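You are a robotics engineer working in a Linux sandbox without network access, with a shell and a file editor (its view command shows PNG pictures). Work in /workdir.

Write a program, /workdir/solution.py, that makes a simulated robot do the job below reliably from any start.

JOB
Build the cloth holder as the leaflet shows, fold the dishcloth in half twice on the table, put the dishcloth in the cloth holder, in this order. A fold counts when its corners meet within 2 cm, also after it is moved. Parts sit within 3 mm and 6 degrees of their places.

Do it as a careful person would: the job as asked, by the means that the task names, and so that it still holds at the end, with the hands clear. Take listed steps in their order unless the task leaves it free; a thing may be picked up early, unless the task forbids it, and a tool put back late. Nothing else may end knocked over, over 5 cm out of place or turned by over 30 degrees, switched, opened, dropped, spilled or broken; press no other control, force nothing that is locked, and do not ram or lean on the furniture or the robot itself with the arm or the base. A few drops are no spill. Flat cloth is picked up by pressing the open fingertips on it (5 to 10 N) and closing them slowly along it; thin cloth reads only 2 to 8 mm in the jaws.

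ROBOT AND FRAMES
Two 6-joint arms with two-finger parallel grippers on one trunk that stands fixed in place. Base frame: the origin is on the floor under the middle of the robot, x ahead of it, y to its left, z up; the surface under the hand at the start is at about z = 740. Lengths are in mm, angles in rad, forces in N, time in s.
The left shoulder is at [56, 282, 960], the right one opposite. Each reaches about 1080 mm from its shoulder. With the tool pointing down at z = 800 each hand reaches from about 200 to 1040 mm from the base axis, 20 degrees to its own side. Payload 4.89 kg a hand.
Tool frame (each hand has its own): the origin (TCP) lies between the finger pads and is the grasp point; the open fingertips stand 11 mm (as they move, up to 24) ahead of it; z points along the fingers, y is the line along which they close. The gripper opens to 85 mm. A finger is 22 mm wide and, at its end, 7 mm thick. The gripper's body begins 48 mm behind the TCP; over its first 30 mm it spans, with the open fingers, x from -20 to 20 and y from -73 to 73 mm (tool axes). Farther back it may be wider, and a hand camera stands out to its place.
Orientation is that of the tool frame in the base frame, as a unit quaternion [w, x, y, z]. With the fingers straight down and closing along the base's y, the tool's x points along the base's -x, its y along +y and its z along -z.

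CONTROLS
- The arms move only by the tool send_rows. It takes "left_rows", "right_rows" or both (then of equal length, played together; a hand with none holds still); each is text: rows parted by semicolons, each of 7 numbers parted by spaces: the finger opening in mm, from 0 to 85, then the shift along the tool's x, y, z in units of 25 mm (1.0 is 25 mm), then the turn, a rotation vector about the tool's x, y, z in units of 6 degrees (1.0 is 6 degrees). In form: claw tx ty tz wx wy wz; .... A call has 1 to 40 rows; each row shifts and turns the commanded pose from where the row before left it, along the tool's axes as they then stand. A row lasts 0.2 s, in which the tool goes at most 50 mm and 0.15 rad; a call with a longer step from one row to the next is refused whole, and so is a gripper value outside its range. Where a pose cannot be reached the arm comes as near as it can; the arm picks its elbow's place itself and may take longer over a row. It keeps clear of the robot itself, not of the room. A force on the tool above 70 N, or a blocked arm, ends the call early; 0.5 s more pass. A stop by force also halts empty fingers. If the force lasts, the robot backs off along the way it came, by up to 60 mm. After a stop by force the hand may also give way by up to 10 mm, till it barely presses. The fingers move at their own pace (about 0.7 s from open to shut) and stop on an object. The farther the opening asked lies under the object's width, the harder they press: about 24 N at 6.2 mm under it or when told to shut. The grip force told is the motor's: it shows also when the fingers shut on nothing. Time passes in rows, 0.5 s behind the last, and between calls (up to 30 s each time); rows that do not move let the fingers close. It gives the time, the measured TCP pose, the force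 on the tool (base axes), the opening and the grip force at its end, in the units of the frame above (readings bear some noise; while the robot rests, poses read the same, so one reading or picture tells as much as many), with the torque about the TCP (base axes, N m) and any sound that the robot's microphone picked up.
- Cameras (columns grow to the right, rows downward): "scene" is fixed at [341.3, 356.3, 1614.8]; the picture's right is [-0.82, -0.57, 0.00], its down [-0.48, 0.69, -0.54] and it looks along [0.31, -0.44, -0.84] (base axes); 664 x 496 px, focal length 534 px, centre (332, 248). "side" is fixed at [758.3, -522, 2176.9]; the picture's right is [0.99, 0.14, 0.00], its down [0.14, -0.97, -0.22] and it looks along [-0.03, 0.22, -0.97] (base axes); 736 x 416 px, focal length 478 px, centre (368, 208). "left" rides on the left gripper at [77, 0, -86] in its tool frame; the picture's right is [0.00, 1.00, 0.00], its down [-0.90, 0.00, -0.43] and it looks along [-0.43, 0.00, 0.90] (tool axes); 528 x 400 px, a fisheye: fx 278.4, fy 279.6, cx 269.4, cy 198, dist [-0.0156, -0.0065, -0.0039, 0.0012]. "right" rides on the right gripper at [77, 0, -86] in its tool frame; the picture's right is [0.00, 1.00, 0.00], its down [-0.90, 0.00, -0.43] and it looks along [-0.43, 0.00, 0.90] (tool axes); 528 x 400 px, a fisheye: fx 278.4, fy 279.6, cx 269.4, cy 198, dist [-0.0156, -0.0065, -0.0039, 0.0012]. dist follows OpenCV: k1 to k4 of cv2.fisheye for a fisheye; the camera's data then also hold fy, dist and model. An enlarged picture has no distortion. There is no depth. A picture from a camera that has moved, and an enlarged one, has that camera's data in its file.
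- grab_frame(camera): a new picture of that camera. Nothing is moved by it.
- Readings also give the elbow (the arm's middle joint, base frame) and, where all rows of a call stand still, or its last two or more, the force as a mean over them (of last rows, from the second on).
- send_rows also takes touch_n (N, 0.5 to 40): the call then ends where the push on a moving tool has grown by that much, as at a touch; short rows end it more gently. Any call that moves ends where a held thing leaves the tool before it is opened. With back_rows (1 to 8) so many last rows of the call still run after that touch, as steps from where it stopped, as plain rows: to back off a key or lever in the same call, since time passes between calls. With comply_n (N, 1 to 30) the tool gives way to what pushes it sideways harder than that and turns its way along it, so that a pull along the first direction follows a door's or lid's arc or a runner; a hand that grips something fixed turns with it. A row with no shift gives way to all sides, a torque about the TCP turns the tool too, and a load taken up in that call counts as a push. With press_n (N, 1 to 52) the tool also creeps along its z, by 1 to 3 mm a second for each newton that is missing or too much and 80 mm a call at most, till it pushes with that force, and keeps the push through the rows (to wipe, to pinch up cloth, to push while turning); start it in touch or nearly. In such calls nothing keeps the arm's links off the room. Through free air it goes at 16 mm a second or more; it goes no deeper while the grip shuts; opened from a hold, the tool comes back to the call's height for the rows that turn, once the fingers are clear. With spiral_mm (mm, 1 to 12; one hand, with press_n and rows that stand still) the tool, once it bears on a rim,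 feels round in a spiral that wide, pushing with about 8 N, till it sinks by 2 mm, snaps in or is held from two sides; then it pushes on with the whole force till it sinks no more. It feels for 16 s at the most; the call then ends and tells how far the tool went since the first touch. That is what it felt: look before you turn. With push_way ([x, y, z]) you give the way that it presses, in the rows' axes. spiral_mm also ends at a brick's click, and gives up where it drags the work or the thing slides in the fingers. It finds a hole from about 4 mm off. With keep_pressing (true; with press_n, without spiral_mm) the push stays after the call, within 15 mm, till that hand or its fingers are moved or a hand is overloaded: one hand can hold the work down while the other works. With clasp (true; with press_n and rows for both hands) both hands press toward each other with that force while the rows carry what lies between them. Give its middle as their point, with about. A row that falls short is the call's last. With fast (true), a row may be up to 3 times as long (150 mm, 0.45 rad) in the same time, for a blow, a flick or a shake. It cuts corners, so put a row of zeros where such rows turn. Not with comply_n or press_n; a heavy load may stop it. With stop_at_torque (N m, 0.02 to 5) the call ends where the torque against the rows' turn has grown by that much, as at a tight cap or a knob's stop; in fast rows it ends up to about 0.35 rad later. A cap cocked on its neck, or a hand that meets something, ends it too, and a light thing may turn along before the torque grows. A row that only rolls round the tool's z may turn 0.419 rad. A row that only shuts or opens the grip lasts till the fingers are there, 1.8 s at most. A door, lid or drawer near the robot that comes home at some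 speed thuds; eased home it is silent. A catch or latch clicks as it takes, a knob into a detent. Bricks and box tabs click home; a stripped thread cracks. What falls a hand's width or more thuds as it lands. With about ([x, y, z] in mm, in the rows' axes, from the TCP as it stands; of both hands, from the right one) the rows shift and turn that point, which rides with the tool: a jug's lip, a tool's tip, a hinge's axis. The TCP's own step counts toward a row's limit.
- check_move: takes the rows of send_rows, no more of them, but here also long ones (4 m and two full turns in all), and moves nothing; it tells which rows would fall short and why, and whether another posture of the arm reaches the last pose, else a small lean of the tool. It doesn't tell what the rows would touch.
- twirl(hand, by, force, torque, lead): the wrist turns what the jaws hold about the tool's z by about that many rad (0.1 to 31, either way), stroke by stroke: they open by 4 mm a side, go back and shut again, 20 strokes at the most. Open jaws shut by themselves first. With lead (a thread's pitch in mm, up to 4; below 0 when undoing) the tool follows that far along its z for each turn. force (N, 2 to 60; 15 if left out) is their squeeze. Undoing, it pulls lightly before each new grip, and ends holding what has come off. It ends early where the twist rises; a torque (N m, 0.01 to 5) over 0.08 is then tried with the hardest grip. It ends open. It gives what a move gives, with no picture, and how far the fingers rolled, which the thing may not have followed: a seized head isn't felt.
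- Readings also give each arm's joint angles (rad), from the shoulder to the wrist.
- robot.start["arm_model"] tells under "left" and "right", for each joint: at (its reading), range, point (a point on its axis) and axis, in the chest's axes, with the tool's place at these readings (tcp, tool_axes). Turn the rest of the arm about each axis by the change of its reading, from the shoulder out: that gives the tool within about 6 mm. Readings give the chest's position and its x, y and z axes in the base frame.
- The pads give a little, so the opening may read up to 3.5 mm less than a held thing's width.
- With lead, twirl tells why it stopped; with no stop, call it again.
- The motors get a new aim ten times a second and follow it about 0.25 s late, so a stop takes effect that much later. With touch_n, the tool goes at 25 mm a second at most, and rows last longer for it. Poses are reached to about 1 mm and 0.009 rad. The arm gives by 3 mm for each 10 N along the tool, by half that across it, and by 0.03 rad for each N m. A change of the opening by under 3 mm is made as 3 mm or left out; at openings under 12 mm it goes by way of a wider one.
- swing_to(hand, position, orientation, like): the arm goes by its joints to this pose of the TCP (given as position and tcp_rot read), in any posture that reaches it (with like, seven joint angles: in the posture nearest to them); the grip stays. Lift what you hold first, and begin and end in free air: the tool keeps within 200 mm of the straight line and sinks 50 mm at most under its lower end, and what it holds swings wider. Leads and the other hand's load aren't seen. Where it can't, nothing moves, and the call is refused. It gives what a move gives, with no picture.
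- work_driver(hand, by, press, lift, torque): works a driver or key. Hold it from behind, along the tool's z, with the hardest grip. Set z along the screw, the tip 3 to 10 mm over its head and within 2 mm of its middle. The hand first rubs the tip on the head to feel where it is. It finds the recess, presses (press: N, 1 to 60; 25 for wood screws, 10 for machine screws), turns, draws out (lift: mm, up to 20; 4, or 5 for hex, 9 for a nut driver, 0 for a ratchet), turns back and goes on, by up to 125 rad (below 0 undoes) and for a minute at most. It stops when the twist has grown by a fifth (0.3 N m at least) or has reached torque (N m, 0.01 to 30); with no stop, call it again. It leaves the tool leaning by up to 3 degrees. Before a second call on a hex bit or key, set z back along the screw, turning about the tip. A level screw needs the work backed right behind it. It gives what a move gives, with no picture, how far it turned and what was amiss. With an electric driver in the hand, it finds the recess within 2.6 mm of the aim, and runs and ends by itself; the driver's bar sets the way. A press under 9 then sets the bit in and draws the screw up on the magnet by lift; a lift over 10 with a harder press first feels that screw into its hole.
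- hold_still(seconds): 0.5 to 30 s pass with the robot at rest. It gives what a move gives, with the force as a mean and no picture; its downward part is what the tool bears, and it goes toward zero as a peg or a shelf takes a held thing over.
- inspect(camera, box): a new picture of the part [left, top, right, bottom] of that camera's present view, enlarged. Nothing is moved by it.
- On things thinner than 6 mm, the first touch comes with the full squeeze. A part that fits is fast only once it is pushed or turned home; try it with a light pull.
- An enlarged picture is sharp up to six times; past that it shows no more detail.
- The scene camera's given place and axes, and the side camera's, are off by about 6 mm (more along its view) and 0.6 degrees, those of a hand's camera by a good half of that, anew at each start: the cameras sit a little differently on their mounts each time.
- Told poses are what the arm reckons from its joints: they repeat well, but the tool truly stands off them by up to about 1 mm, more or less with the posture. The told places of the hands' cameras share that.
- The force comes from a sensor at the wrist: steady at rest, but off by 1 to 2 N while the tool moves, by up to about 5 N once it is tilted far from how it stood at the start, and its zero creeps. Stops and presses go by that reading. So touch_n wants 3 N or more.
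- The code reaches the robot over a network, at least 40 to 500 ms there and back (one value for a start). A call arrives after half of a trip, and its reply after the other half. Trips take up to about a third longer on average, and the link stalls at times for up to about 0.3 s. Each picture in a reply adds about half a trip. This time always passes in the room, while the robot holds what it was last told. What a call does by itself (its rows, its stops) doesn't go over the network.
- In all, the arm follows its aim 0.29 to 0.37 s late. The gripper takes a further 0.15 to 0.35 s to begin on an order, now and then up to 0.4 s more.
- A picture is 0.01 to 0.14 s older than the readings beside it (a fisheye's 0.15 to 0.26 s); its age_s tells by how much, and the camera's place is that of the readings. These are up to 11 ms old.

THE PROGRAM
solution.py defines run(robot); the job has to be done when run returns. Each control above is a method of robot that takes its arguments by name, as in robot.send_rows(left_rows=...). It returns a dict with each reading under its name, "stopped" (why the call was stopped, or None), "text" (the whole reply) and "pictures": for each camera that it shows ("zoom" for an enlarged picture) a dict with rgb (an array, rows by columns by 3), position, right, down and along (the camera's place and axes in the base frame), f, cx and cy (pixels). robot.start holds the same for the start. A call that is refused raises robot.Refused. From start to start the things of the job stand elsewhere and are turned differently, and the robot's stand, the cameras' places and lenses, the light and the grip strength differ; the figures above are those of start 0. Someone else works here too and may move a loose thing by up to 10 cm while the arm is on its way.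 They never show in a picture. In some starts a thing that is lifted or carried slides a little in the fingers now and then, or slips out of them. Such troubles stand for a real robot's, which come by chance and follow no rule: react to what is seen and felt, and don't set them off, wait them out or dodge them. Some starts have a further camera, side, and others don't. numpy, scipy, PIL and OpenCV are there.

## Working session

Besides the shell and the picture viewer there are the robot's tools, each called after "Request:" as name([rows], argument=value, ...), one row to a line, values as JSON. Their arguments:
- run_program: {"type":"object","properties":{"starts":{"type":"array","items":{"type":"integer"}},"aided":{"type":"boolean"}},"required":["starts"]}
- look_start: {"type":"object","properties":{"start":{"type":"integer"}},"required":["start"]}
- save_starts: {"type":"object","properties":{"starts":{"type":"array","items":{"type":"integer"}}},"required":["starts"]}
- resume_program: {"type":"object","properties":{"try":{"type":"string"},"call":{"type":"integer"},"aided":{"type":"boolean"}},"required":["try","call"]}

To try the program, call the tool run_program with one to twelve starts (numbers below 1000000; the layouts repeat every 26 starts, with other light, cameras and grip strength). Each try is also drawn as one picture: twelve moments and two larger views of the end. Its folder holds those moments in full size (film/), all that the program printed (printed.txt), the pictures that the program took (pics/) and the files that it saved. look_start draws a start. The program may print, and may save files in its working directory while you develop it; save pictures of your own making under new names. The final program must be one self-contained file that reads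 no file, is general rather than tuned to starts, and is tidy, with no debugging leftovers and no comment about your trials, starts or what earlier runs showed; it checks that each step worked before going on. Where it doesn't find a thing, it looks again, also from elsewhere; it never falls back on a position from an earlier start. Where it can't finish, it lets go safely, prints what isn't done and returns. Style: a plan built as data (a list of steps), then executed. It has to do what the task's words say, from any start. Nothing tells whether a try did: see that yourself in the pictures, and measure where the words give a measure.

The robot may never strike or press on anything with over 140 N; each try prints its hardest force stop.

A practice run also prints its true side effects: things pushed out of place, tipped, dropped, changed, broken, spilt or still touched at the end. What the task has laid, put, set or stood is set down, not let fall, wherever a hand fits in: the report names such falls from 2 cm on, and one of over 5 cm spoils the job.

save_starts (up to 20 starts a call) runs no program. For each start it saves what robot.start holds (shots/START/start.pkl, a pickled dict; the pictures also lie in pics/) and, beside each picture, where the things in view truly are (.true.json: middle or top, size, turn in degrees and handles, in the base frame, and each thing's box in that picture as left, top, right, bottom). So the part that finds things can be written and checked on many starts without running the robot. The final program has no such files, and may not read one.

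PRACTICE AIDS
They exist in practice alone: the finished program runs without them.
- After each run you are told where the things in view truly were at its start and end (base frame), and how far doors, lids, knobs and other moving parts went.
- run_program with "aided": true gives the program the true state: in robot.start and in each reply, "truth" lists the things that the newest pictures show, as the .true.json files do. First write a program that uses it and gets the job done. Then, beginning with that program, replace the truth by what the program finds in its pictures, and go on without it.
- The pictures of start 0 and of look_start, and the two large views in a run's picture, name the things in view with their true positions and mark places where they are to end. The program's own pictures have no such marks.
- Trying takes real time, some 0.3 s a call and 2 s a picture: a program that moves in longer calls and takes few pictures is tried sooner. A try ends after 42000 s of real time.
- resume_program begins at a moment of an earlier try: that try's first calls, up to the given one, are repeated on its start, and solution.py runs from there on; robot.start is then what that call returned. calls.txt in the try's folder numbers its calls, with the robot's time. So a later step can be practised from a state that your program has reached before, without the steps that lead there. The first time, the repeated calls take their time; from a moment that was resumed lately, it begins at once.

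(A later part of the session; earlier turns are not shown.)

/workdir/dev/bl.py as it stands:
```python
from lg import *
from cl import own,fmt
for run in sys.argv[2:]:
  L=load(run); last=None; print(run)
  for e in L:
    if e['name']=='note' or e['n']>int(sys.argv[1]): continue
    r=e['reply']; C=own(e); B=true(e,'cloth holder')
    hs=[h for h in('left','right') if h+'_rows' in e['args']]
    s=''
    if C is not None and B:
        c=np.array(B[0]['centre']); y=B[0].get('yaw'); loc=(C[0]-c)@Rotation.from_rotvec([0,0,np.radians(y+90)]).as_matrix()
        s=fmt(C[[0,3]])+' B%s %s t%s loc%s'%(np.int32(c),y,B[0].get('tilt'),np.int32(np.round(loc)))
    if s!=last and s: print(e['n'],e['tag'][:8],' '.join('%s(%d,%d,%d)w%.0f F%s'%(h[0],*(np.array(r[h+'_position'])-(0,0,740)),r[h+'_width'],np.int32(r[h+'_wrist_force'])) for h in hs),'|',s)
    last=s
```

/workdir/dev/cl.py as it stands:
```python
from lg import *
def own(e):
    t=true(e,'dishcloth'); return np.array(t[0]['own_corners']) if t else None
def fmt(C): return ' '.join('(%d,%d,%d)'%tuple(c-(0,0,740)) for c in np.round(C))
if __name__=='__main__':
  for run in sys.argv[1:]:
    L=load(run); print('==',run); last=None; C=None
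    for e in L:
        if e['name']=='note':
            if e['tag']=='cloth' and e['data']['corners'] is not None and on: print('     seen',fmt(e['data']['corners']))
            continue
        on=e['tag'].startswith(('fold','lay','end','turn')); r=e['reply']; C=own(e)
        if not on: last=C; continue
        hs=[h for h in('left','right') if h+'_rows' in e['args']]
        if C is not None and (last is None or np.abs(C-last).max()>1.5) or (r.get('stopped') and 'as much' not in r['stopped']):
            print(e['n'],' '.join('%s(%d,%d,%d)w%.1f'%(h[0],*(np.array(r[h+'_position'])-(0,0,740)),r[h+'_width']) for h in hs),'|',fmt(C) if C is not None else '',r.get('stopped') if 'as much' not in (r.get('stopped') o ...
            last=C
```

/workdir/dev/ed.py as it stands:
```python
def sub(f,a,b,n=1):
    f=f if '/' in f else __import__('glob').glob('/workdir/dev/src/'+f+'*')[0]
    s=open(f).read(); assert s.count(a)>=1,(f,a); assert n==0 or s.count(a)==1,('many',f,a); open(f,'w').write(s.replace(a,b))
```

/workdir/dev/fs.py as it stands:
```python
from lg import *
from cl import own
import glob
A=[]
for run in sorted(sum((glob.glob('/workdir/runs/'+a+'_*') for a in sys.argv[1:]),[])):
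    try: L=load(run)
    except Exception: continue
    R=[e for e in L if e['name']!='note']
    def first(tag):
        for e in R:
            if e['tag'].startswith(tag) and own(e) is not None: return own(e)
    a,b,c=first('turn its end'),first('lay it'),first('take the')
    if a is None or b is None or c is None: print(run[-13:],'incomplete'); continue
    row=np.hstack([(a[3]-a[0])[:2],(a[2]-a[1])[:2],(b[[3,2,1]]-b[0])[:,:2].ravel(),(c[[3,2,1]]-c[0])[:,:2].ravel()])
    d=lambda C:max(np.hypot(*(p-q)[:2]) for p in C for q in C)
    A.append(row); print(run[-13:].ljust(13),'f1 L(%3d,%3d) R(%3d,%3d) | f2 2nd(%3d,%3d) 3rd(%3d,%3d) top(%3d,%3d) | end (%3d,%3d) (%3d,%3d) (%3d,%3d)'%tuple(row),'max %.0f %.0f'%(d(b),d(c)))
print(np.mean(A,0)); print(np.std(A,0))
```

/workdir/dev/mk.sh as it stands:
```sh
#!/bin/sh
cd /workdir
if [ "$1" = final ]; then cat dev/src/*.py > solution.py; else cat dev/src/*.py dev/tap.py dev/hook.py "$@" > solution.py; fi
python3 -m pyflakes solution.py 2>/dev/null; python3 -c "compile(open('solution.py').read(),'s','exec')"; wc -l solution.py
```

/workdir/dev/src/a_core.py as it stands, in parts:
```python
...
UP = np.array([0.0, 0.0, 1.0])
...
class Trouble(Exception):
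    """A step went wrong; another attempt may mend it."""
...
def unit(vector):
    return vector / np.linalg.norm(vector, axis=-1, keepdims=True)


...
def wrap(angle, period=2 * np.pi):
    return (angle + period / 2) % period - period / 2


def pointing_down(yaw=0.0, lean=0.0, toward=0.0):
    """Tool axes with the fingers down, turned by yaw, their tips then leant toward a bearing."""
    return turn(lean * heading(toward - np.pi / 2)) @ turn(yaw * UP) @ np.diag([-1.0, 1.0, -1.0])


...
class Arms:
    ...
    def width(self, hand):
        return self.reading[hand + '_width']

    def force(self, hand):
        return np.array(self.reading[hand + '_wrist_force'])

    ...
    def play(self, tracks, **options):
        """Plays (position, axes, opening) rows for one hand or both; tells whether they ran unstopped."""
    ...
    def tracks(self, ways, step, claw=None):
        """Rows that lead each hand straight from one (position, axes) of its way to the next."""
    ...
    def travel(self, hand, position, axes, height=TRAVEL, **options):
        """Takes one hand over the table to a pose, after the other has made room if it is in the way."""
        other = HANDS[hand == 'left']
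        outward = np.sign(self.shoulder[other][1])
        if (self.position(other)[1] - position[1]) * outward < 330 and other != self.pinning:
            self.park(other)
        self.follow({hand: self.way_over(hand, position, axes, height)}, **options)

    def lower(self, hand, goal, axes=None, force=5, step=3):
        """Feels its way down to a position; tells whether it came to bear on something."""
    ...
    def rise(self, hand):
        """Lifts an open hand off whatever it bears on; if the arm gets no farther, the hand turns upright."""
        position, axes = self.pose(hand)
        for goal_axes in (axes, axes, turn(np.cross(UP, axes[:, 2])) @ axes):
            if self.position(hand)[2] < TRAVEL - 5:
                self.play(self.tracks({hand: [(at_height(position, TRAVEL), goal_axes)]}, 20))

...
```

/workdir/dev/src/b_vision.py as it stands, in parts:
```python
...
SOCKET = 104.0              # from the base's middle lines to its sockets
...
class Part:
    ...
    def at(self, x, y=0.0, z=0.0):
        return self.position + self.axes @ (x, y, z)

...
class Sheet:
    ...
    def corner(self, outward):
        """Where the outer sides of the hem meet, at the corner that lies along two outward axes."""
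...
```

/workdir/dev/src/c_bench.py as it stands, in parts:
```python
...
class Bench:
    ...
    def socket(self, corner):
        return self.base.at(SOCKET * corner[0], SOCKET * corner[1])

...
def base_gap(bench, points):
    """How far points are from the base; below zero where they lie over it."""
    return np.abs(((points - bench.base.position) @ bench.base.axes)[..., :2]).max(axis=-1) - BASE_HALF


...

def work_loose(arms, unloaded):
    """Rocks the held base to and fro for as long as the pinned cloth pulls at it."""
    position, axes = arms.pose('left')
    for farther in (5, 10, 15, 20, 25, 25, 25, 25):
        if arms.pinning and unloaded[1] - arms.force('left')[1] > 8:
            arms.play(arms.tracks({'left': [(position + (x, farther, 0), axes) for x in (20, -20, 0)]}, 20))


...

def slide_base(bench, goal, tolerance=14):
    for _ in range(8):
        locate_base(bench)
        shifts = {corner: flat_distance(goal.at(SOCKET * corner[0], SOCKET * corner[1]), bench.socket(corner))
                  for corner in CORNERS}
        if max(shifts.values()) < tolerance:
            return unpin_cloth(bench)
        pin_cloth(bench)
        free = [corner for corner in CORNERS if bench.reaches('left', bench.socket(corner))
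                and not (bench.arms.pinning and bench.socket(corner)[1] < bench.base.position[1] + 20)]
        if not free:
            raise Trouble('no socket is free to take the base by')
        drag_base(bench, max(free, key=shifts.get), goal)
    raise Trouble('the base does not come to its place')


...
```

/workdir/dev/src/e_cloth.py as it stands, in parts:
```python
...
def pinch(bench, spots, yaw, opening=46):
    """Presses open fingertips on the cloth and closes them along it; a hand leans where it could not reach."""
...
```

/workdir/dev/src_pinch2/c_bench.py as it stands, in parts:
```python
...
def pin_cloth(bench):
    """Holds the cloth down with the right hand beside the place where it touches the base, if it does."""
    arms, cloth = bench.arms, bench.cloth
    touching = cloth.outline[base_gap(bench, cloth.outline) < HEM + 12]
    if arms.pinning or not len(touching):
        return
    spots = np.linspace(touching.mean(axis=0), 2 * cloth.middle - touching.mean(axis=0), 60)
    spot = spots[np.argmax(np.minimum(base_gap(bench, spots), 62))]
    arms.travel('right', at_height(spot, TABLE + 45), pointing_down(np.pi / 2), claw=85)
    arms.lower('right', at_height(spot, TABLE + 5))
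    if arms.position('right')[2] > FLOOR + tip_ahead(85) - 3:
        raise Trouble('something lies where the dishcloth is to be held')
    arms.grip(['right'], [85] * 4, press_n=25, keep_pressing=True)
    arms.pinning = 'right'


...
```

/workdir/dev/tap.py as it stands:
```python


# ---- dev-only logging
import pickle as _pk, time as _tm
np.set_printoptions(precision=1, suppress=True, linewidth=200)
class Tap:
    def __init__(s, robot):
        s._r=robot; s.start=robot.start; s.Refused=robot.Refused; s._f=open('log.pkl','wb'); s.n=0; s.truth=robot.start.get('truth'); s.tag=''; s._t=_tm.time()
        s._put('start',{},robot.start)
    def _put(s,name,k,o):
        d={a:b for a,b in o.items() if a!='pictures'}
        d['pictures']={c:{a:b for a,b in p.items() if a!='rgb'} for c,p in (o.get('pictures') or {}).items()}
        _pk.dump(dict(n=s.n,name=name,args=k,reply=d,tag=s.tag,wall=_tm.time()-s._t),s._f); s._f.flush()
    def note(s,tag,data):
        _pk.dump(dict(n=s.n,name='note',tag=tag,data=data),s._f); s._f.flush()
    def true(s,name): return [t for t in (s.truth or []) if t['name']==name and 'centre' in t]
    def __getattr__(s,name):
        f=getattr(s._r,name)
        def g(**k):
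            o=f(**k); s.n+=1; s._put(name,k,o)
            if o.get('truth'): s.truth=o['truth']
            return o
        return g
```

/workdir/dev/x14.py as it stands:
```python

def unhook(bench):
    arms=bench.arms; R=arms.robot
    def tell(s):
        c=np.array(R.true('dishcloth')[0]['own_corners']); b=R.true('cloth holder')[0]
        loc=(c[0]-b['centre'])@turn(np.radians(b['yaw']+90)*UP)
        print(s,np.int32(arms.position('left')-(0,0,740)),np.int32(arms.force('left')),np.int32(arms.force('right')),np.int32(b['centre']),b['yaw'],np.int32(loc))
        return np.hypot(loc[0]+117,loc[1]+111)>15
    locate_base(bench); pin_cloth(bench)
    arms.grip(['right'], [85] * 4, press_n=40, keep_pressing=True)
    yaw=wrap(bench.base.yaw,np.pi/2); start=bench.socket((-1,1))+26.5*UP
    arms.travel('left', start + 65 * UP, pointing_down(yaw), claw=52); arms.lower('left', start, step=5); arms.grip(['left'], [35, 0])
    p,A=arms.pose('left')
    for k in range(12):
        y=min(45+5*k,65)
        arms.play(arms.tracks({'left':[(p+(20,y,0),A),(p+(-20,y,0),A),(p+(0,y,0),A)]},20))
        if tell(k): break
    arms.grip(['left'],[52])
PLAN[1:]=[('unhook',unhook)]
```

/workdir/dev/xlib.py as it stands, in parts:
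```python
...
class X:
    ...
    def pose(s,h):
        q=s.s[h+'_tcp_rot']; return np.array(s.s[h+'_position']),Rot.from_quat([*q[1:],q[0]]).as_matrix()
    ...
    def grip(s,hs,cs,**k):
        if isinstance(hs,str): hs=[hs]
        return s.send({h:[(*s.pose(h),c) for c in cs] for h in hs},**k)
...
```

Request:
run_program(starts=[14,74,92,84], aided=true)

```text
start 14: the program ran to its end; ended at 796 s after 332 calls; force stops 0; side effects: none; picture: runs/053_start14/film.png
truly, at the start (base frame, mm): cloth holder middle [607.0, 98.0, 754.0], turned -84.0 degrees; corner post middle [555.0, -405.0, 784.0], turned -90.0 degrees; corner post middle [615.0, -405.0, 784.0], turned -90.0 degrees; corner post middle [675.0, -405.0, 784.0], turned -90.0 degrees; corner post middle [735.0, -405.0, 784.0], turned -90.0 degrees; holder rail middle [635.0, -652.0, 752.0], turned -114.0 degrees; holder rail middle [645.0, -520.0, 757.0], turned -90.0 degrees; holder rail middle [645.0, -465.0, 757.0], turned -90.0 degrees; dishcloth middle [655.0, -179.0, 743.0], its own corners [[502.0, -25.0, 757.0], [497.0, -321.0, 745.0], [800.0, -332.0, 743.0], [804.0, -30.0, 743.0]], 100% lying open; table top [845.0, -190.0, 740.0], turned 90.0 degrees; cloth holder top [607.0, 98.0, 754.0], turned -84.0 degrees; rail board middle [645.0, -490.0, 750.0], turned -90.0 degrees; cloth holder leaflet middle [977.0, -221.0, 873.0], turned -69.0 degrees
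truly, at the end (base frame, mm): cloth holder middle [615.0, 143.0, 754.0], turned -89.0 degrees; corner post middle [716.0, 249.0, 788.0], turned -92.0 degrees; corner post middle [509.0, 245.0, 788.0], turned -89.0 degrees; corner post middle [721.0, 42.0, 788.0], turned -89.0 degrees; corner post middle [513.0, 38.0, 788.0], turned -90.0 degrees; holder rail middle [719.0, 146.0, 815.0], turned -179.0 degrees; holder rail middle [616.0, 40.0, 801.0], turned -89.0 degrees; holder rail middle [612.0, 247.0, 801.0], turned -89.0 degrees; dishcloth middle [614.0, 133.0, 771.0], its own corners [[531.0, 87.0, 757.0], [537.0, 77.0, 773.0], [525.0, 82.0, 766.0], [527.0, 88.0, 762.0]], 26% lying open; table top [845.0, -190.0, 740.0], turned 90.0 degrees; cloth holder top [615.0, 143.0, 754.0], turned -89.0 degrees; rail board middle [645.0, -490.0, 750.0], turned -90.0 degrees; red t-shirt middle [745.0, 517.0, 742.0], its own corners (two of the hem, then the upper outer ends) [[579.0, 285.0, 742.0], [911.0, 285.0, 742.0], [997.0, 631.0, 743.0], [492.0, 631.0, 743.0]], the middle of its top edge [745.0, 719.0, 742.0], 100% lying open
wall 1282

start 74: the program ran to its end; ended at 672 s after 305 calls; force stops 0; side effects: none; picture: runs/053_start74/film.png
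truly, at the start (base frame, mm): cloth holder middle [775.0, 301.0, 754.0], turned -87.0 degrees; corner post middle [705.0, -255.0, 784.0], turned -90.0 degrees; corner post middle [765.0, -255.0, 784.0], turned -90.0 degrees; corner post middle [825.0, -255.0, 784.0], turned -90.0 degrees; corner post middle [885.0, -255.0, 784.0], turned -90.0 degrees; holder rail middle [743.0, -509.0, 754.0], turned 173.0 degrees; holder rail middle [795.0, -370.0, 757.0], turned -90.0 degrees; holder rail middle [795.0, -315.0, 757.0], turned -90.0 degrees; dishcloth middle [806.0, -31.0, 743.0], its own corners [[651.0, 127.0, 743.0], [648.0, -175.0, 745.0], [952.0, -183.0, 743.0], [954.0, 119.0, 743.0]], 100% lying open; table top [995.0, -40.0, 740.0], turned 90.0 degrees; cloth holder top [775.0, 301.0, 754.0], turned -87.0 degrees; rail board middle [795.0, -340.0, 750.0], turned -90.0 degrees
truly, at the end (base frame, mm): cloth holder middle [757.0, 298.0, 754.0], turned -92.0 degrees; corner post middle [864.0, 398.0, 788.0], turned -90.0 degrees; corner post middle [657.0, 405.0, 788.0], turned -90.0 degrees; corner post middle [857.0, 190.0, 788.0], turned -90.0 degrees; corner post middle [649.0, 197.0, 788.0], turned -90.0 degrees; holder rail middle [861.0, 294.0, 815.0], turned 178.0 degrees; holder rail middle [753.0, 193.0, 801.0], turned -92.0 degrees; holder rail middle [760.0, 401.0, 801.0], turned -92.0 degrees; dishcloth middle [750.0, 291.0, 769.0], its own corners [[665.0, 242.0, 757.0], [677.0, 234.0, 774.0], [662.0, 234.0, 767.0], [658.0, 239.0, 763.0]], 27% lying open; table top [995.0, -40.0, 740.0], turned 90.0 degrees; cloth holder top [757.0, 298.0, 754.0], turned -92.0 degrees
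wall 949

start 92: the program ran to its end; ended at 983 s after 411 calls; force stops 0; side effects: none; picture: runs/053_start92/film.png
truly, at the start (base frame, mm): cloth holder middle [607.0, 98.0, 754.0], turned -84.0 degrees; corner post middle [555.0, -405.0, 784.0], turned -90.0 degrees; corner post middle [615.0, -405.0, 784.0], turned -90.0 degrees; corner post middle [675.0, -405.0, 784.0], turned -90.0 degrees; corner post middle [735.0, -405.0, 784.0], turned -90.0 degrees; holder rail middle [635.0, -652.0, 752.0], turned -114.0 degrees; holder rail middle [645.0, -520.0, 757.0], turned -90.0 degrees; holder rail middle [645.0, -465.0, 757.0], turned -90.0 degrees; dishcloth middle [655.0, -179.0, 743.0], its own corners [[502.0, -25.0, 757.0], [497.0, -321.0, 745.0], [800.0, -332.0, 743.0], [804.0, -30.0, 743.0]], 100% lying open; table top [845.0, -190.0, 740.0], turned 90.0 degrees; cloth holder top [607.0, 98.0, 754.0], turned -84.0 degrees; rail board middle [645.0, -490.0, 750.0], turned -90.0 degrees; cloth holder leaflet middle [977.0, -221.0, 873.0], turned -69.0 degrees
truly, at the end (base frame, mm): cloth holder middle [615.0, 169.0, 754.0], turned -89.0 degrees; corner post middle [555.0, -405.0, 784.0], turned -90.0 degrees; corner post middle [615.0, -405.0, 784.0], turned -90.0 degrees; corner post middle [675.0, -405.0, 784.0], turned -90.0 degrees; corner post middle [735.0, -405.0, 784.0], turned -90.0 degrees; holder rail middle [635.0, -652.0, 752.0], turned -114.0 degrees; holder rail middle [645.0, -520.0, 757.0], turned -90.0 degrees; holder rail middle [645.0, -465.0, 757.0], turned -90.0 degrees; dishcloth middle [610.0, -120.0, 747.0], its own corners [[500.0, 55.0, 756.0], [465.0, -182.0, 745.0], [735.0, -288.0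, 743.0], [727.0, 13.0, 743.0]], 76% lying open; table top [845.0, -190.0, 740.0], turned 90.0 degrees; cloth holder top [615.0, 169.0, 754.0], turned -89.0 degrees; red t-shirt middle [743.0, 520.0, 742.0], its own corners (two of the hem, then the upper outer ends) [[577.0, 296.0, 742.0], [898.0, 285.0, 742.0], [997.0, 631.0, 742.0], [492.0, 631.0, 742.0]], the middle of its top edge [745.0, 719.0, 742.0], 100% lying open
slide the base clear of the dishcloth: the base does not come to its place
slide the base clear of the dishcloth: the dishcloth hung on to the base
slide the base clear of the dishcloth: the dishcloth hung on to the base
slide the base clear of the dishcloth: the dishcloth hung on to the base
slide the base clear of the dishcloth: the dishcloth hung on to the base
slide the base clear of the dishcloth: the dishcloth hung on to the base
slide the base clear of the dishcloth: the dishcloth hung on to the base
slide the base clear of the dishcloth: the dishcloth hung on to the base
Not done: slide the base clear of the dishcloth; calibrate the left camera; calibrate the right camera; set the back left post; set the front left post; set the back right post; set the front right post; put on the left rail; put on the right rail; put on the back rail; fold the dishcloth in half; turn its end to the front; fold it in half again; turn its corners to the front right; lay it into the holder; take the hands clear
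wall 2911

start 84: the program ran to its end; ended at 741 s after 318 calls; force stops 0; side effects: none; picture: runs/053_start84/film.png
truly, at the start (base frame, mm): cloth holder middle [657.0, 115.0, 754.0], turned -79.0 degrees; corner post middle [530.0, -303.0, 784.0], turned -91.0 degrees; corner post middle [590.0, -304.0, 784.0], turned -91.0 degrees; corner post middle [650.0, -305.0, 784.0], turned -91.0 degrees; corner post middle [710.0, -306.0, 784.0], turned -91.0 degrees; holder rail middle [559.0, -481.0, 757.0], turned 84.0 degrees; holder rail middle [618.0, -420.0, 757.0], turned -91.0 degrees; holder rail middle [619.0, -365.0, 757.0], turned -91.0 degrees; dishcloth middle [656.0, -79.0, 749.0], its own corners [[505.0, 72.0, 743.0], [498.0, -219.0, 745.0], [801.0, -230.0, 743.0], [803.0, 63.0, 770.0]], 100% lying open; table top [845.0, -90.0, 740.0], turned 90.0 degrees; cloth holder top [657.0, 115.0, 754.0], turned -79.0 degrees; rail board middle [619.0, -390.0, 750.0], turned -91.0 degrees; red t-shirt middle [745.0, 617.0, 742.0], its own corners (two of the hem, then the upper outer ends) [[578.0, 385.0, 742.0], [911.0, 385.0, 742.0], [997.0, 731.0, 743.0], [492.0, 731.0, 743.0]], the middle of its top edge [745.0, 819.0, 742.0], 100% lying open
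truly, at the end (base frame, mm): cloth holder middle [604.0, 238.0, 754.0], turned -93.0 degrees; corner post middle [713.0, 336.0, 788.0], turned -91.0 degrees; corner post middle [505.0, 347.0, 788.0], turned -91.0 degrees; corner post middle [703.0, 129.0, 788.0], turned -91.0 degrees; corner post middle [495.0, 139.0, 788.0], turned -92.0 degrees; holder rail middle [708.0, 233.0, 815.0], turned -3.0 degrees; holder rail middle [599.0, 134.0, 801.0], turned -93.0 degrees; holder rail middle [610.0, 342.0, 801.0], turned -93.0 degrees; dishcloth middle [601.0, 230.0, 771.0], its own corners [[520.0, 187.0, 757.0], [528.0, 177.0, 774.0], [513.0, 177.0, 764.0], [511.0, 182.0, 760.0]], 26% lying open; table top [845.0, -90.0, 740.0], turned 90.0 degrees; cloth holder top [604.0, 238.0, 754.0], turned -93.0 degrees; red t-shirt middle [745.0, 617.0, 742.0], its own corners (two of the hem, then the upper outer ends) [[578.0, 385.0, 742.0], [911.0, 385.0, 742.0], [997.0, 731.0, 743.0], [492.0, 731.0, 743.0]], the middle of its top edge [745.0, 819.0, 742.0], 100% lying open; rail board middle [619.0, -390.0, 750.0], turned -91.0 degrees
wall 1124
```

```bash
cd /workdir/dev && python3 fs.py 053; python3 f9.py 053 | cut -c1-150; python3 bl.py 75 053_start92 | cut -c1-130 | head -48; python3 bl.py 30 053_start14 | cut -c1-130 | head -12
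```

```text
s/053_start14 f1 L(  2,  2) R(  0, 10) | f2 2nd( -1,  3) 3rd( -1, -2) top( 13, -2) | end ( -4,  1) ( -6, -5) (  6,-10) max 15 15
s/053_start74 f1 L( -1,  0) R( -7,  8) | f2 2nd(  0, -2) 3rd(  4, -6) top( 19, -2) | end ( -7, -3) ( -3, -8) ( 12, -8) max 19 20
s/053_start84 f1 L( -5, -2) R( -4,  6) | f2 2nd(  1, -4) 3rd(  2, -6) top( 17,  2) | end ( -9, -5) ( -7,-10) (  8,-10) max 17 18
s/053_start92 incomplete
[-1.3  0.  -3.7  8.   0.  -1.   1.7 -4.7 16.3 -0.7 -6.7 -2.3 -5.3 -7.7  8.7 -9.3]
[2.9 1.6 2.9 1.6 0.8 2.9 2.1 1.9 2.5 1.9 2.1 2.5 1.7 2.1 2.5 0.9]
053_start14 l seen-top(-2, 3)( 2, 3) len 157 149 mid err( 3,-1)( 2, 5) yaw 9.0 N-T(-25, 74) N-E( 31, 73) res( -3,  1) sides 148 155 152 146
053_start74 r seen-top(-1, 1)( 2, 2) len 157 155 mid err( 4, 0)( 2,-1) yaw 9.2 N-T(-24, 71) N-E( 28, 69) res( -9, -1) sides 142 160 150 143
053_start84 l seen-top(-0,-0)(-0, 1) len 155 156 mid err( 2,-0)(-1,-0) yaw 9.4 N-T(-24, 74) N-E( 29, 72) res( -9,  2) sides 140 154 151 142
[ -0.9   1.2   1.2   1.7 156.1 153.2   3.1  -0.4   0.9   1.4   9.2 -24.   72.9  29.3  71.2  -7.2   0.7 143.4 156.5 151.1 143.9]
[0.7 1.2 1.  0.8 0.9 3.3 0.7 0.7 1.4 2.7 0.2 0.6 1.1 1.6 1.7 2.7 1.3 3.4 2.8 0.9 1.5]
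053_start92
0   | (502,-25,17) (804,-30,3) B[607  98 754] -84.0 t0 loc[-117 -111    3]
9 slide th r(602,-89,11)w88 F[-2 -2 32] | (502,-26,17) (801,-29,3) B[607  98 754] -84.0 t0 loc[-117 -112    3]
10 slide th l(488,186,105)w52 F[0 0 0] | (502,-26,17) (790,-25,3) B[607  98 754] -84.0 t0 loc[-117 -112    3]
11 slide th l(487,187,39)w52 F[0 0 0] | (507,-30,17) (766,-16,3) B[609  96 754] -83.0 t0 loc[-117 -113    3]
12 slide th l(488,186,40)w23 F[ 1 -2  0] | (508,-29,17) (766,-16,3) B[610  97 754] -83.0 t0 loc[-117 -113    3]
13 slide th l(506,240,40)w23 F[  2 -13   0] | (523,27,15) (765,-16,3) B[628 147 754] -84.0 t0 loc[-117 -108    1]
14 slide th l(504,247,40)w22 F[ 0 -9  0] | (534,35,16) (765,-16,3) B[633 160 754] -81.0 t0 loc[-117 -108    2]
15 slide th l(504,253,40)w0 F[-1  0 -1] | (549,28,16) (765,-16,3) B[645 156 754] -80.0 t0 loc[-117 -109    2]
16 slide th l(505,253,40)w52 F[0 0 0] | (555,21,16) (765,-16,3) B[649 150 754] -79.0 t0 loc[-117 -109    2]
22 slide th l(714,243,39)w23 F[2 2 0] | (531,-1,16) (765,-16,3) B[632 126 754] -82.0 t0 loc[-118 -112    2]
28 slide th l(510,212,40)w23 F[0 1 0] | (532,-1,16) (765,-16,3) B[632 125 754] -82.0 t0 loc[-117 -111    2]
29 slide th l(506,240,40)w23 F[  4 -10   0] | (514,28,17) (765,-16,3) B[623 145 754] -85.0 t0 loc[-119 -107    3]
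30 slide th l(504,245,40)w23 F[-1 -7  0] | (529,33,16) (765,-16,3) B[629 158 754] -82.0 t0 loc[-116 -110    2]
31 slide th l(504,245,40)w52 F[0 0 0] | (532,28,16) (765,-16,3) B[629 155 754] -81.0 t0 loc[-116 -110    2]
36 slide th l(710,272,39)w23 F[0 1 0] | (532,27,16) (765,-16,3) B[629 153 754] -80.0 t0 loc[-117 -107    2]
37 slide th l(714,242,39)w23 F[ 1  2 -3] | (519,9,16) (765,-16,3) B[626 129 754] -84.0 t0 loc[-119 -108    2]
43 slide th l(507,220,40)w23 F[0 2 0] | (520,8,16) (765,-16,3) B[626 128 754] -84.0 t0 loc[-118 -108    2]
44 slide th l(506,240,40)w23 F[ 3 -8  0] | (512,28,17) (765,-16,3) B[622 143 754] -86.0 t0 loc[-118 -107    3]
45 slide th l(505,245,40)w23 F[ 0 -6  0] | (529,33,16) (765,-16,3) B[629 157 754] -82.0 t0 loc[-116 -109    2]
46 slide th l(505,244,40)w52 F[0 0 0] | (532,28,16) (765,-16,3) B[630 154 754] -81.0 t0 loc[-117 -109    2]
52 slide th l(713,243,40)w23 F[0 4 0] | (519,9,17) (765,-16,3) B[625 130 754] -84.0 t0 loc[-118 -109    3]
53 slide th l(713,243,40)w52 F[0 0 0] | (519,9,16) (765,-16,3) B[625 130 754] -84.0 t0 loc[-118 -109    2]
58 slide th l(507,221,40)w23 F[0 2 0] | (519,8,16) (765,-16,3) B[625 129 754] -84.0 t0 loc[-118 -109    2]
59 slide th l(506,240,40)w23 F[  3 -10   0] | (511,28,17) (765,-16,3) B[622 144 754] -86.0 t0 loc[-119 -108    3]
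60 slide th l(505,246,40)w23 F[ 0 -7  0] | (530,34,16) (765,-16,3) B[630 158 754] -82.0 t0 loc[-116 -109    2]
61 slide th l(504,245,40)w52 F[0 0 0] | (532,29,16) (765,-16,3) B[630 155 754] -81.0 t0 loc[-117 -109    2]
62 slide th l(641,142,305)w52 F[0 0 0] | (533,29,16) (765,-16,3) B[630 155 754] -81.0 t0 loc[-116 -109    2]
66 slide th l(713,272,39)w23 F[1 3 0] | (533,28,16) (765,-16,3) B[630 154 754] -81.0 t0 loc[-116 -109    2]
67 slide th l(713,242,40)w23 F[1 2 0] | (518,9,16) (765,-16,3) B[625 129 754] -84.0 t0 loc[-119 -108    2]
68 slide th l(713,242,40)w52 F[0 0 0] | (518,8,16) (765,-16,3) B[625 129 754] -84.0 t0 loc[-119 -109    2]
70 slide th r(602,-89,140)w85 F[0 0 0] | (518,8,16) (772,-17,3) B[625 129 754] -84.0 t0 loc[-119 -109    2]
053_start14
0   | (502,-25,17) (804,-30,3) B[607  98 754] -84.0 t0 loc[-117 -111    3]
8 slide th r(604,-87,14)w85 F[0 0 2] | (502,-25,17) (803,-30,3) B[607  98 754] -84.0 t0 loc[-117 -111    3]
9 slide th r(605,-86,10)w88 F[-2 -1 32] | (502,-26,17) (801,-29,3) B[607  98 754] -84.0 t0 loc[-117 -112    3]
13 slide th l(507,236,41)w23 F[  4 -27   0] | (515,23,16) (797,-27,3) B[624 139 754] -86.0 t0 loc[-117 -108    2]
14 slide th l(505,249,40)w22 F[-4  0  0] | (548,2,3) (785,-26,3) B[631 157 754] -84.0 t0 loc[ -99 -145  -11]
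15 slide th l(504,249,40)w52 F[0 0 0] | (555,0,3) (768,-23,3) B[631 157 754] -84.0 t0 loc[ -92 -148  -11]
16 slide th l(643,143,305)w52 F[0 0 0] | (556,0,3) (768,-23,3) B[631 157 754] -84.0 t0 loc[ -91 -148  -11]
18 slide th l(719,268,105)w52 F[0 0 0] | (556,0,3) (767,-23,3) B[631 157 754] -84.0 t0 loc[ -91 -148  -11]
21 slide th l(714,244,40)w23 F[0 2 0] | (556,0,3) (767,-23,3) B[620 136 754] -87.0 t0 loc[ -71 -132  -11]
27 slide th l(508,234,40)w23 F[0 0 0] | (556,0,3) (767,-23,3) B[619 135 754] -87.0 t0 loc[ -70 -132  -11]
28 slide th l(506,244,40)w23 F[ 1 -1  0] | (556,0,3) (767,-23,3) B[615 143 754] -89.0 t0 loc[ -61 -142  -11]
```

```bash
cd /workdir/dev && python3 - <<'E'
from ed import sub
sub('c_','''    """Rocks the held base to and fro for as long as the pinned cloth pulls at it."""
    position, axes = arms.pose('left')
    for farther in (5, 10, 15, 20, 25, 25, 25, 25):
        if arms.pinning and unloaded[1] - arms.force('left')[1] > 8:
            arms.play(arms.tracks({'left': [(position + (x, farther, 0), axes) for x in (20, -20, 0)]}, 20))
''','''    """Rocks the held base to and fro, drawing it farther aside, for as long as the pinned cloth pulls at it."""
    position, axes = arms.pose('left')
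    for aside in (5, 12, 19, 26, 32, 38, 44, 50):
        if arms.pinning and unloaded[1] - arms.force('left')[1] > 6:
            rocking = [(position + (x, aside + y, 0), axes) for x, y in ((20, 0), (-20, 0), (20, 0), (-5, 4))]
            arms.play(arms.tracks({'left': rocking}, 20))
''')
sub('c_',"press_n=38, keep","press_n=28, keep")
sub('c_',"bench.home.at(0, 30)","bench.home.at(0, 45)")
sub('e_',"(-38, -72, 9)","(-36, -73, 9)")
sub('e_',"frame @ (72, 36, 17)","frame @ (72, 38, 17)")
E
echo "
PLAN[2:]=[]" > x14.py; cd ..; dev/mk.sh dev/x14.py
```

```text
1511 solution.py
```

Request:
run_program(starts=[92,40,118,144], aided=true)

```text
start 92: the program ran to its end; ended at 320 s after 131 calls; force stops 0; side effects: child tee was pushed out of place; picture: runs/054_start92/film.png
truly, at the start (base frame, mm): cloth holder middle [607.0, 98.0, 754.0], turned -84.0 degrees; corner post middle [555.0, -405.0, 784.0], turned -90.0 degrees; corner post middle [615.0, -405.0, 784.0], turned -90.0 degrees; corner post middle [675.0, -405.0, 784.0], turned -90.0 degrees; corner post middle [735.0, -405.0, 784.0], turned -90.0 degrees; holder rail middle [635.0, -652.0, 752.0], turned -114.0 degrees; holder rail middle [645.0, -520.0, 757.0], turned -90.0 degrees; holder rail middle [645.0, -465.0, 757.0], turned -90.0 degrees; dishcloth middle [655.0, -179.0, 743.0], its own corners [[502.0, -25.0, 757.0], [497.0, -321.0, 745.0], [800.0, -332.0, 743.0], [804.0, -30.0, 743.0]], 100% lying open; table top [845.0, -190.0, 740.0], turned 90.0 degrees; cloth holder top [607.0, 98.0, 754.0], turned -84.0 degrees; rail board middle [645.0, -490.0, 750.0], turned -90.0 degrees; cloth holder leaflet middle [977.0, -221.0, 873.0], turned -69.0 degrees
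truly, at the end (base frame, mm): cloth holder middle [614.0, 138.0, 754.0], turned -89.0 degrees; corner post middle [555.0, -405.0, 784.0], turned -90.0 degrees; corner post middle [615.0, -405.0, 784.0], turned -90.0 degrees; corner post middle [675.0, -405.0, 784.0], turned -90.0 degrees; corner post middle [735.0, -405.0, 784.0], turned -90.0 degrees; holder rail middle [635.0, -652.0, 752.0], turned -114.0 degrees; holder rail middle [645.0, -520.0, 757.0], turned -90.0 degrees; holder rail middle [645.0, -465.0, 757.0], turned -90.0 degrees; dishcloth middle [629.0, -144.0, 748.0], its own corners [[617.0, 16.0, 742.0], [471.0, -224.0, 745.0], [756.0, -296.0, 743.0], [708.0, 1.0, 743.0]], 71% lying open; table top [845.0, -190.0, 740.0], turned 90.0 degrees; cloth holder top [614.0, 138.0, 754.0], turned -89.0 degrees; rail board middle [645.0, -490.0, 750.0], turned -90.0 degrees; red t-shirt middle [744.0, 466.0, 744.0], its own corners (two of the hem, then the upper outer ends) [[602.0, 296.0, 742.0], [890.0, 232.0, 742.0], [992.0, 580.0, 742.0], [494.0, 569.0, 742.0]], the middle of its top edge [742.0, 661.0, 742.0], 95% lying open
slide the base clear of the dishcloth: the dishcloth hung on to the base
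slide the base clear of the dishcloth: the dishcloth hung on to the base
wall 1138

start 40: the program ran to its end; ended at 71 s after 34 calls; force stops 0; side effects: none; picture: runs/054_start40/film.png
truly, at the start (base frame, mm): cloth holder middle [607.0, 98.0, 754.0], turned -84.0 degrees; corner post middle [555.0, -405.0, 784.0], turned -90.0 degrees; corner post middle [615.0, -405.0, 784.0], turned -90.0 degrees; corner post middle [675.0, -405.0, 784.0], turned -90.0 degrees; corner post middle [735.0, -405.0, 784.0], turned -90.0 degrees; holder rail middle [635.0, -653.0, 752.0], turned -114.0 degrees; holder rail middle [645.0, -520.0, 757.0], turned -90.0 degrees; holder rail middle [645.0, -465.0, 757.0], turned -90.0 degrees; dishcloth middle [655.0, -179.0, 743.0], its own corners [[502.0, -25.0, 757.0], [497.0, -321.0, 745.0], [800.0, -332.0, 743.0], [803.0, -30.0, 743.0]], 100% lying open; table top [845.0, -190.0, 740.0], turned 90.0 degrees; cloth holder top [607.0, 98.0, 754.0], turned -84.0 degrees; rail board middle [645.0, -490.0, 750.0], turned -90.0 degrees; cloth holder leaflet middle [977.0, -221.0, 873.0], turned -69.0 degrees
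truly, at the end (base frame, mm): cloth holder middle [610.0, 139.0, 754.0], turned -90.0 degrees; corner post middle [555.0, -405.0, 784.0], turned -90.0 degrees; corner post middle [615.0, -405.0, 784.0], turned -90.0 degrees; corner post middle [675.0, -405.0, 784.0], turned -90.0 degrees; corner post middle [735.0, -405.0, 784.0], turned -90.0 degrees; holder rail middle [635.0, -653.0, 752.0], turned -114.0 degrees; holder rail middle [645.0, -520.0, 757.0], turned -90.0 degrees; holder rail middle [645.0, -465.0, 757.0], turned -90.0 degrees; dishcloth middle [646.0, -162.0, 743.0], its own corners [[514.0, 5.0, 743.0], [477.0, -277.0, 745.0], [776.0, -328.0, 743.0], [801.0, -27.0, 743.0]], 100% lying open; table top [845.0, -190.0, 740.0], turned 90.0 degrees; cloth holder top [610.0, 139.0, 754.0], turned -90.0 degrees; cloth holder leaflet middle [977.0, -221.0, 873.0], turned -69.0 degrees; red t-shirt middle [744.0, 518.0, 742.0], its own corners (two of the hem, then the upper outer ends) [[577.0, 292.0, 742.0], [905.0, 284.0, 742.0], [997.0, 631.0, 742.0], [493.0, 631.0, 742.0]], the middle of its top edge [745.0, 719.0, 742.0], 100% lying open
wall 193

start 118: the program ran to its end; ended at 70 s after 30 calls; force stops 0; side effects: none; picture: runs/054_start118/film.png
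truly, at the start (base frame, mm): cloth holder middle [607.0, 98.0, 754.0], turned -84.0 degrees; corner post middle [555.0, -405.0, 784.0], turned -90.0 degrees; corner post middle [615.0, -405.0, 784.0], turned -90.0 degrees; corner post middle [675.0, -405.0, 784.0], turned -90.0 degrees; corner post middle [735.0, -405.0, 784.0], turned -90.0 degrees; holder rail middle [635.0, -652.0, 752.0], turned -114.0 degrees; holder rail middle [645.0, -520.0, 757.0], turned -90.0 degrees; holder rail middle [645.0, -465.0, 757.0], turned -90.0 degrees; dishcloth middle [655.0, -179.0, 743.0], its own corners [[502.0, -25.0, 757.0], [497.0, -321.0, 745.0], [800.0, -332.0, 743.0], [804.0, -30.0, 743.0]], 100% lying open; table top [845.0, -190.0, 740.0], turned 90.0 degrees; cloth holder top [607.0, 98.0, 754.0], turned -84.0 degrees; rail board middle [645.0, -490.0, 750.0], turned -90.0 degrees; cloth holder leaflet middle [977.0, -221.0, 873.0], turned -69.0 degrees
truly, at the end (base frame, mm): cloth holder middle [612.0, 138.0, 754.0], turned -88.0 degrees; corner post middle [555.0, -405.0, 784.0], turned -90.0 degrees; corner post middle [615.0, -405.0, 784.0], turned -90.0 degrees; corner post middle [675.0, -405.0, 784.0], turned -90.0 degrees; corner post middle [735.0, -405.0, 784.0], turned -90.0 degrees; holder rail middle [635.0, -652.0, 752.0], turned -114.0 degrees; holder rail middle [645.0, -520.0, 757.0], turned -90.0 degrees; holder rail middle [645.0, -465.0, 757.0], turned -90.0 degrees; dishcloth middle [645.0, -162.0, 744.0], its own corners [[516.0, 5.0, 743.0], [477.0, -273.0, 745.0], [774.0, -328.0, 743.0], [799.0, -27.0, 743.0]], 97% lying open; table top [845.0, -190.0, 740.0], turned 90.0 degrees; cloth holder top [612.0, 138.0, 754.0], turned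 -88.0 degrees; cloth holder leaflet middle [977.0, -221.0, 873.0], turned -69.0 degrees; red t-shirt middle [745.0, 517.0, 742.0], its own corners (two of the hem, then the upper outer ends) [[579.0, 286.0, 742.0], [910.0, 285.0, 742.0], [997.0, 631.0, 742.0], [492.0, 631.0, 743.0]], the middle of its top edge [745.0, 719.0, 742.0], 100% lying open
wall 173

start 144: the program ran to its end; ended at 82 s after 34 calls; force stops 0; side effects: none; picture: runs/054_start144/film.png
truly, at the start (base frame, mm): cloth holder middle [607.0, 98.0, 754.0], turned -84.0 degrees; corner post middle [555.0, -405.0, 784.0], turned -90.0 degrees; corner post middle [615.0, -405.0, 784.0], turned -90.0 degrees; corner post middle [675.0, -405.0, 784.0], turned -90.0 degrees; corner post middle [735.0, -405.0, 784.0], turned -90.0 degrees; holder rail middle [635.0, -653.0, 752.0], turned -114.0 degrees; holder rail middle [645.0, -520.0, 757.0], turned -90.0 degrees; holder rail middle [645.0, -465.0, 757.0], turned -90.0 degrees; dishcloth middle [655.0, -179.0, 743.0], its own corners [[502.0, -25.0, 757.0], [497.0, -321.0, 745.0], [800.0, -332.0, 743.0], [803.0, -30.0, 743.0]], 100% lying open; table top [845.0, -190.0, 740.0], turned 90.0 degrees; cloth holder top [607.0, 98.0, 754.0], turned -84.0 degrees; rail board middle [645.0, -490.0, 750.0], turned -90.0 degrees
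truly, at the end (base frame, mm): cloth holder middle [614.0, 140.0, 754.0], turned -90.0 degrees; corner post middle [555.0, -405.0, 784.0], turned -90.0 degrees; corner post middle [615.0, -405.0, 784.0], turned -90.0 degrees; corner post middle [675.0, -405.0, 784.0], turned -90.0 degrees; corner post middle [735.0, -405.0, 784.0], turned -90.0 degrees; holder rail middle [635.0, -653.0, 752.0], turned -114.0 degrees; holder rail middle [645.0, -520.0, 757.0], turned -90.0 degrees; holder rail middle [645.0, -465.0, 757.0], turned -90.0 degrees; dishcloth middle [641.0, -162.0, 744.0], its own corners [[542.0, 11.0, 743.0], [473.0, -275.0, 745.0], [772.0, -325.0, 743.0], [780.0, -23.0, 743.0]], 93% lying open; table top [845.0, -190.0, 740.0], turned 90.0 degrees; cloth holder top [614.0, 140.0, 754.0], turned -90.0 degrees; cloth holder leaflet middle [977.0, -221.0, 873.0], turned -69.0 degrees; red t-shirt middle [744.0, 518.0, 742.0], its own corners (two of the hem, then the upper outer ends) [[576.0, 293.0, 742.0], [904.0, 284.0, 742.0], [997.0, 631.0, 742.0], [493.0, 631.0, 742.0]], the middle of its top edge [745.0, 719.0, 742.0], 100% lying open
wall 226
```

```bash
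cd /workdir/dev && python3 bl.py 131 054_start92 | grep -v w52 | cut -c1-130 | head -40; python3 bl.py 20 054_start40 054_start118 054_start144| grep -v w52 | cut -c1-130
```

```text
054_start92
0   | (502,-25,17) (804,-30,3) B[607  98 754] -84.0 t0 loc[-117 -111    3]
9 slide th r(601,-89,11)w88 F[ 0  0 23] | (502,-26,17) (800,-29,3) B[607  98 754] -84.0 t0 loc[-117 -112    3]
12 slide th l(489,190,40)w23 F[-2  0  0] | (503,-27,17) (792,-26,3) B[607  98 754] -84.0 t0 loc[-116 -113    3]
13 slide th l(507,238,42)w23 F[  2 -17   0] | (516,24,16) (781,-22,3) B[624 142 754] -86.0 t0 loc[-116 -110    2]
14 slide th l(503,248,41)w23 F[  4 -14   0] | (532,35,16) (772,-20,3) B[630 161 754] -81.0 t0 loc[-117 -109    2]
15 slide th l(502,254,41)w22 F[  4 -12   0] | (535,43,16) (771,-20,3) B[631 171 754] -80.0 t0 loc[-117 -109    2]
16 slide th l(501,261,42)w22 F[  5 -13   0] | (534,50,16) (771,-20,3) B[629 178 754] -79.0 t0 loc[-118 -108    2]
17 slide th l(502,268,42)w22 F[  5 -13   0] | (535,57,16) (771,-20,3) B[630 186 754] -79.0 t0 loc[-118 -109    2]
18 slide th l(502,276,42)w22 F[ 3 -1  0] | (560,35,3) (770,-20,3) B[629 196 754] -78.0 t0 loc[-101 -143  -11]
26 slide th l(705,315,41)w24 F[0 2 1] | (560,35,3) (770,-20,3) B[629 194 754] -79.0 t0 loc[ -98 -143  -11]
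27 slide th l(714,243,40)w23 F[1 4 0] | (544,15,3) (770,-20,3) B[619 139 754] -89.0 t0 loc[ -77 -123  -11]
31 slide th r(599,-90,54)w85 F[0 0 0] | (544,15,3) (773,-20,3) B[619 139 754] -89.0 t0 loc[ -77 -123  -11]
42 slide th r(597,-44,11)w88 F[ 0  0 21] | (544,15,4) (773,-20,3) B[619 139 754] -89.0 t0 loc[ -77 -123  -10]
45 slide th l(511,239,40)w23 F[0 3 0] | (546,14,5) (759,-16,3) B[619 138 754] -89.0 t0 loc[ -75 -123   -9]
46 slide th l(506,287,40)w23 F[ 1 -3  0] | (577,33,3) (743,-11,3) B[604 174 754] -95.0 t0 loc[ -15 -143  -11]
52 slide th l(714,266,41)w24 F[1 3 1] | (577,33,3) (743,-11,3) B[603 173 754] -96.0 t0 loc[ -11 -142  -11]
53 slide th l(713,286,40)w24 F[ 0 -3  1] | (577,33,3) (743,-11,3) B[607 185 754] -92.0 t0 loc[ -25 -153  -11]
57 slide th r(595,-45,59)w85 F[0 0 0] | (576,34,3) (751,-13,3) B[607 185 754] -92.0 t0 loc[ -26 -152  -11]
68 slide th l(505,35,40)w23 F[0 4 2] | (579,23,3) (751,-13,3) B[604 148 754] -85.0 t0 loc[ -36 -122  -11]
75 slide th r(606,-40,11)w88 F[ 0  0 23] | (579,22,3) (748,-12,3) B[604 148 754] -85.0 t0 loc[ -36 -123  -11]
78 slide th l(694,257,40)w23 F[1 4 1] | (578,21,3) (717,-4,3) B[604 146 754] -85.0 t0 loc[ -37 -122  -11]
79 slide th l(713,242,40)w23 F[0 2 0] | (579,15,2) (717,-4,3) B[614 138 754] -89.0 t0 loc[ -37 -122  -12]
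83 slide th r(604,-41,59)w85 F[0 0 0] | (579,15,2) (727,-5,3) B[614 138 754] -89.0 t0 loc[ -37 -122  -12]
94 slide th r(612,-49,11)w88 F[ 0 -1 22] | (579,15,3) (724,-5,3) B[614 138 754] -89.0 t0 loc[ -37 -122  -11]
95 slide th l(506,236,105)w53 F[0 0 0] | (579,15,3) (722,-5,3) B[614 138 754] -89.0 t0 loc[ -37 -122  -11]
97 slide th l(506,238,39)w23 F[0 3 0] | (580,13,2) (722,-5,3) B[614 136 754] -89.0 t0 loc[ -36 -122  -12]
98 slide th l(505,286,40)w23 F[ 2 -2  0] | (591,27,3) (722,-5,3) B[602 173 754] -96.0 t0 loc[   4 -146  -11]
101 slide th  | (604,29,3) (709,-4,3) B[602 173 754] -96.0 t0 loc[  17 -143  -11]
104 slide th l(711,264,40)w23 F[2 2 1] | (615,26,3) (694,-2,3) B[602 172 754] -96.0 t0 loc[  28 -144  -11]
105 slide th l(713,286,40)w23 F[-1 -3  2] | (615,26,3) (694,-2,3) B[609 186 754] -92.0 t0 loc[  12 -160  -11]
109 slide th r(610,-50,59)w85 F[0 0 0] | (616,27,4) (708,1,3) B[609 186 754] -92.0 t0 loc[  13 -159  -10]
110 slide th r(613,-50,150)w85 F[0 0 0] | (616,27,3) (708,1,3) B[609 186 754] -92.0 t0 loc[  13 -159  -11]
119 slide th l(498,82,41)w23 F[0 3 1] | (616,27,3) (708,1,3) B[608 183 754] -92.0 t0 loc[  13 -156  -11]
120 slide th l(505,34,40)w23 F[2 4 0] | (616,26,3) (708,1,3) B[602 148 754] -85.0 t0 loc[   3 -123  -11]
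126 slide th l(692,259,40)w23 F[0 3 0] | (616,25,3) (708,1,3) B[602 147 754] -85.0 t0 loc[   3 -123  -11]
127 slide th l(714,243,39)w23 F[0 0 0] | (617,16,2) (708,1,3) B[614 138 754] -89.0 t0 loc[   1 -122  -12]
054_start40
0   | (502,-25,17) (803,-30,3) B[607  98 754] -84.0 t0 loc[-117 -111    3]
11 slide th r(602,-89,14)w85 F[0 0 2] | (502,-25,17) (804,-30,3) B[607  98 754] -84.0 t0 loc[-117 -111    3]
12 slide th r(603,-89,11)w87 F[ 0  0 22] | (502,-26,17) (803,-30,3) B[607  98 754] -84.0 t0 loc[-117 -112    3]
16 slide th l(506,238,40)w23 F[  4 -19   0] | (508,25,16) (794,-26,3) B[616 142 754] -86.0 t0 loc[-116 -109    2]
17 slide th l(503,247,41)w23 F[  7 -20  -1] | (520,34,16) (795,-27,3) B[621 157 754] -83.0 t0 loc[-115 -110    2]
18 slide th l(500,259,40)w23 F[ 3 -1  0] | (528,8,3) (796,-27,3) B[615 169 754] -83.0 t0 loc[-106 -149  -11]
054_start118
0   | (502,-25,17) (804,-30,3) B[607  98 754] -84.0 t0 loc[-117 -111    3]
9 slide th r(607,-86,12)w88 F[-1 -1 21] | (502,-26,17) (802,-29,3) B[607  98 754] -84.0 t0 loc[-117 -112    3]
12 slide th l(494,191,40)w23 F[-1  0  0] | (502,-25,17) (802,-29,3) B[607  99 754] -84.0 t0 loc[-117 -112    3]
13 slide th l(507,240,41)w23 F[  3 -20   0] | (510,27,16) (795,-26,3) B[619 144 754] -86.0 t0 loc[-117 -109    2]
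14 slide th l(502,254,41)w23 F[ 2 -2  0] | (536,11,3) (795,-27,3) B[622 161 754] -84.0 t0 loc[-101 -140  -11]
20 slide th l(718,275,40)w23 F[0 3 1] | (536,9,3) (795,-27,3) B[622 161 754] -84.0 t0 loc[-101 -142  -11]
054_start144
0   | (502,-25,17) (803,-30,3) B[607  98 754] -84.0 t0 loc[-117 -111    3]
12 slide th r(604,-86,11)w88 F[ 0  0 23] | (502,-26,17) (802,-29,3) B[607  98 754] -84.0 t0 loc[-117 -112    3]
15 slide th l(491,191,40)w23 F[ 1 -2  0] | (502,-25,17) (801,-29,3) B[607  99 754] -84.0 t0 loc[-117 -112    3]
16 slide th l(506,238,40)w23 F[  3 -20   0] | (510,25,17) (795,-27,3) B[619 141 754] -86.0 t0 loc[-117 -108    3]
17 slide th l(502,248,40)w23 F[  5 -19   0] | (519,36,16) (796,-27,3) B[620 159 754] -82.0 t0 loc[-117 -108    2]
18 slide th l(501,260,41)w23 F[1 0 0] | (536,12,3) (793,-27,3) B[618 173 754] -82.0 t0 loc[-104 -148  -11]
```

```bash
cd /workdir/dev && cp src/c_bench.py /workdir/dev/c_bench_rock.bak && python3 - <<'E'
from ed import sub
s=open('src/c_bench.py').read()
a=s.index('def work_loose'); b=s.index('def slide_base')
s=s[:a]+'''def work_loose(bench, start, unloaded):
    """Frees cloth that is caught on the held base: it is pinched near the catch, and the base is rocked away."""
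    arms, cloth = bench.arms, bench.cloth
    position, axes = start
    arms.play(arms.tracks({'left': [start]}, 8))
    arms.rise('right')
    catch = cloth.outline[base_gap(bench, cloth.outline).argmin()]
    pinch(bench, {'right': catch + 52 * unit(cloth.middle - catch)}, np.pi / 2)
    for aside in range(30, 65, 4):
        rocking = [(position + (x, aside + y, 0), axes) for x, y in ((15, -4), (-15, -4), (15, -4), (-5, 0))]
        if not arms.play(arms.tracks({'left': rocking}, 15)) or unloaded[1] - arms.force('left')[1] < 6:
            break
    arms.grip(['right'], [46])


def drag_base(bench, corner, goal):
    """Takes the base by a socket and slides it toward a pose."""
    arms, yaw = bench.arms, wrap(bench.base.yaw, np.pi / 2)
    swing = np.clip(wrap(goal.yaw - bench.base.yaw), -0.8, 0.8)
    start = bench.socket(corner) + 26.5 * UP
    end = goal.at(SOCKET * corner[0], SOCKET * corner[1], 26.5)
    arms.travel('left', start + 65 * UP, pointing_down(yaw), claw=52)
    if arms.lower('left', start, step=5):
        raise Trouble('something is in the way at the socket')
    unloaded = arms.force('left')
    arms.grip(['left'], [35, 0])
    if abs(arms.width('left') - 22) < 4 and arms.play(arms.tracks({'left': [(end, pointing_down(yaw + swing))]}, 8)):
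        if arms.pinning and unloaded[1] - arms.force('left')[1] > 8:
            work_loose(bench, (start, pointing_down(yaw)), unloaded)
        bench.base = goal
    arms.grip(['left'], [52])


'''+s[b:]
open('src/c_bench.py','w').write(s)
sub('c_',"press_n=28, keep","press_n=25, keep")
sub('c_',"bench.home.at(0, 45)","bench.home.at(0, 30)")
E
cd ..; dev/mk.sh dev/x14.py
```

```text
1518 solution.py
```

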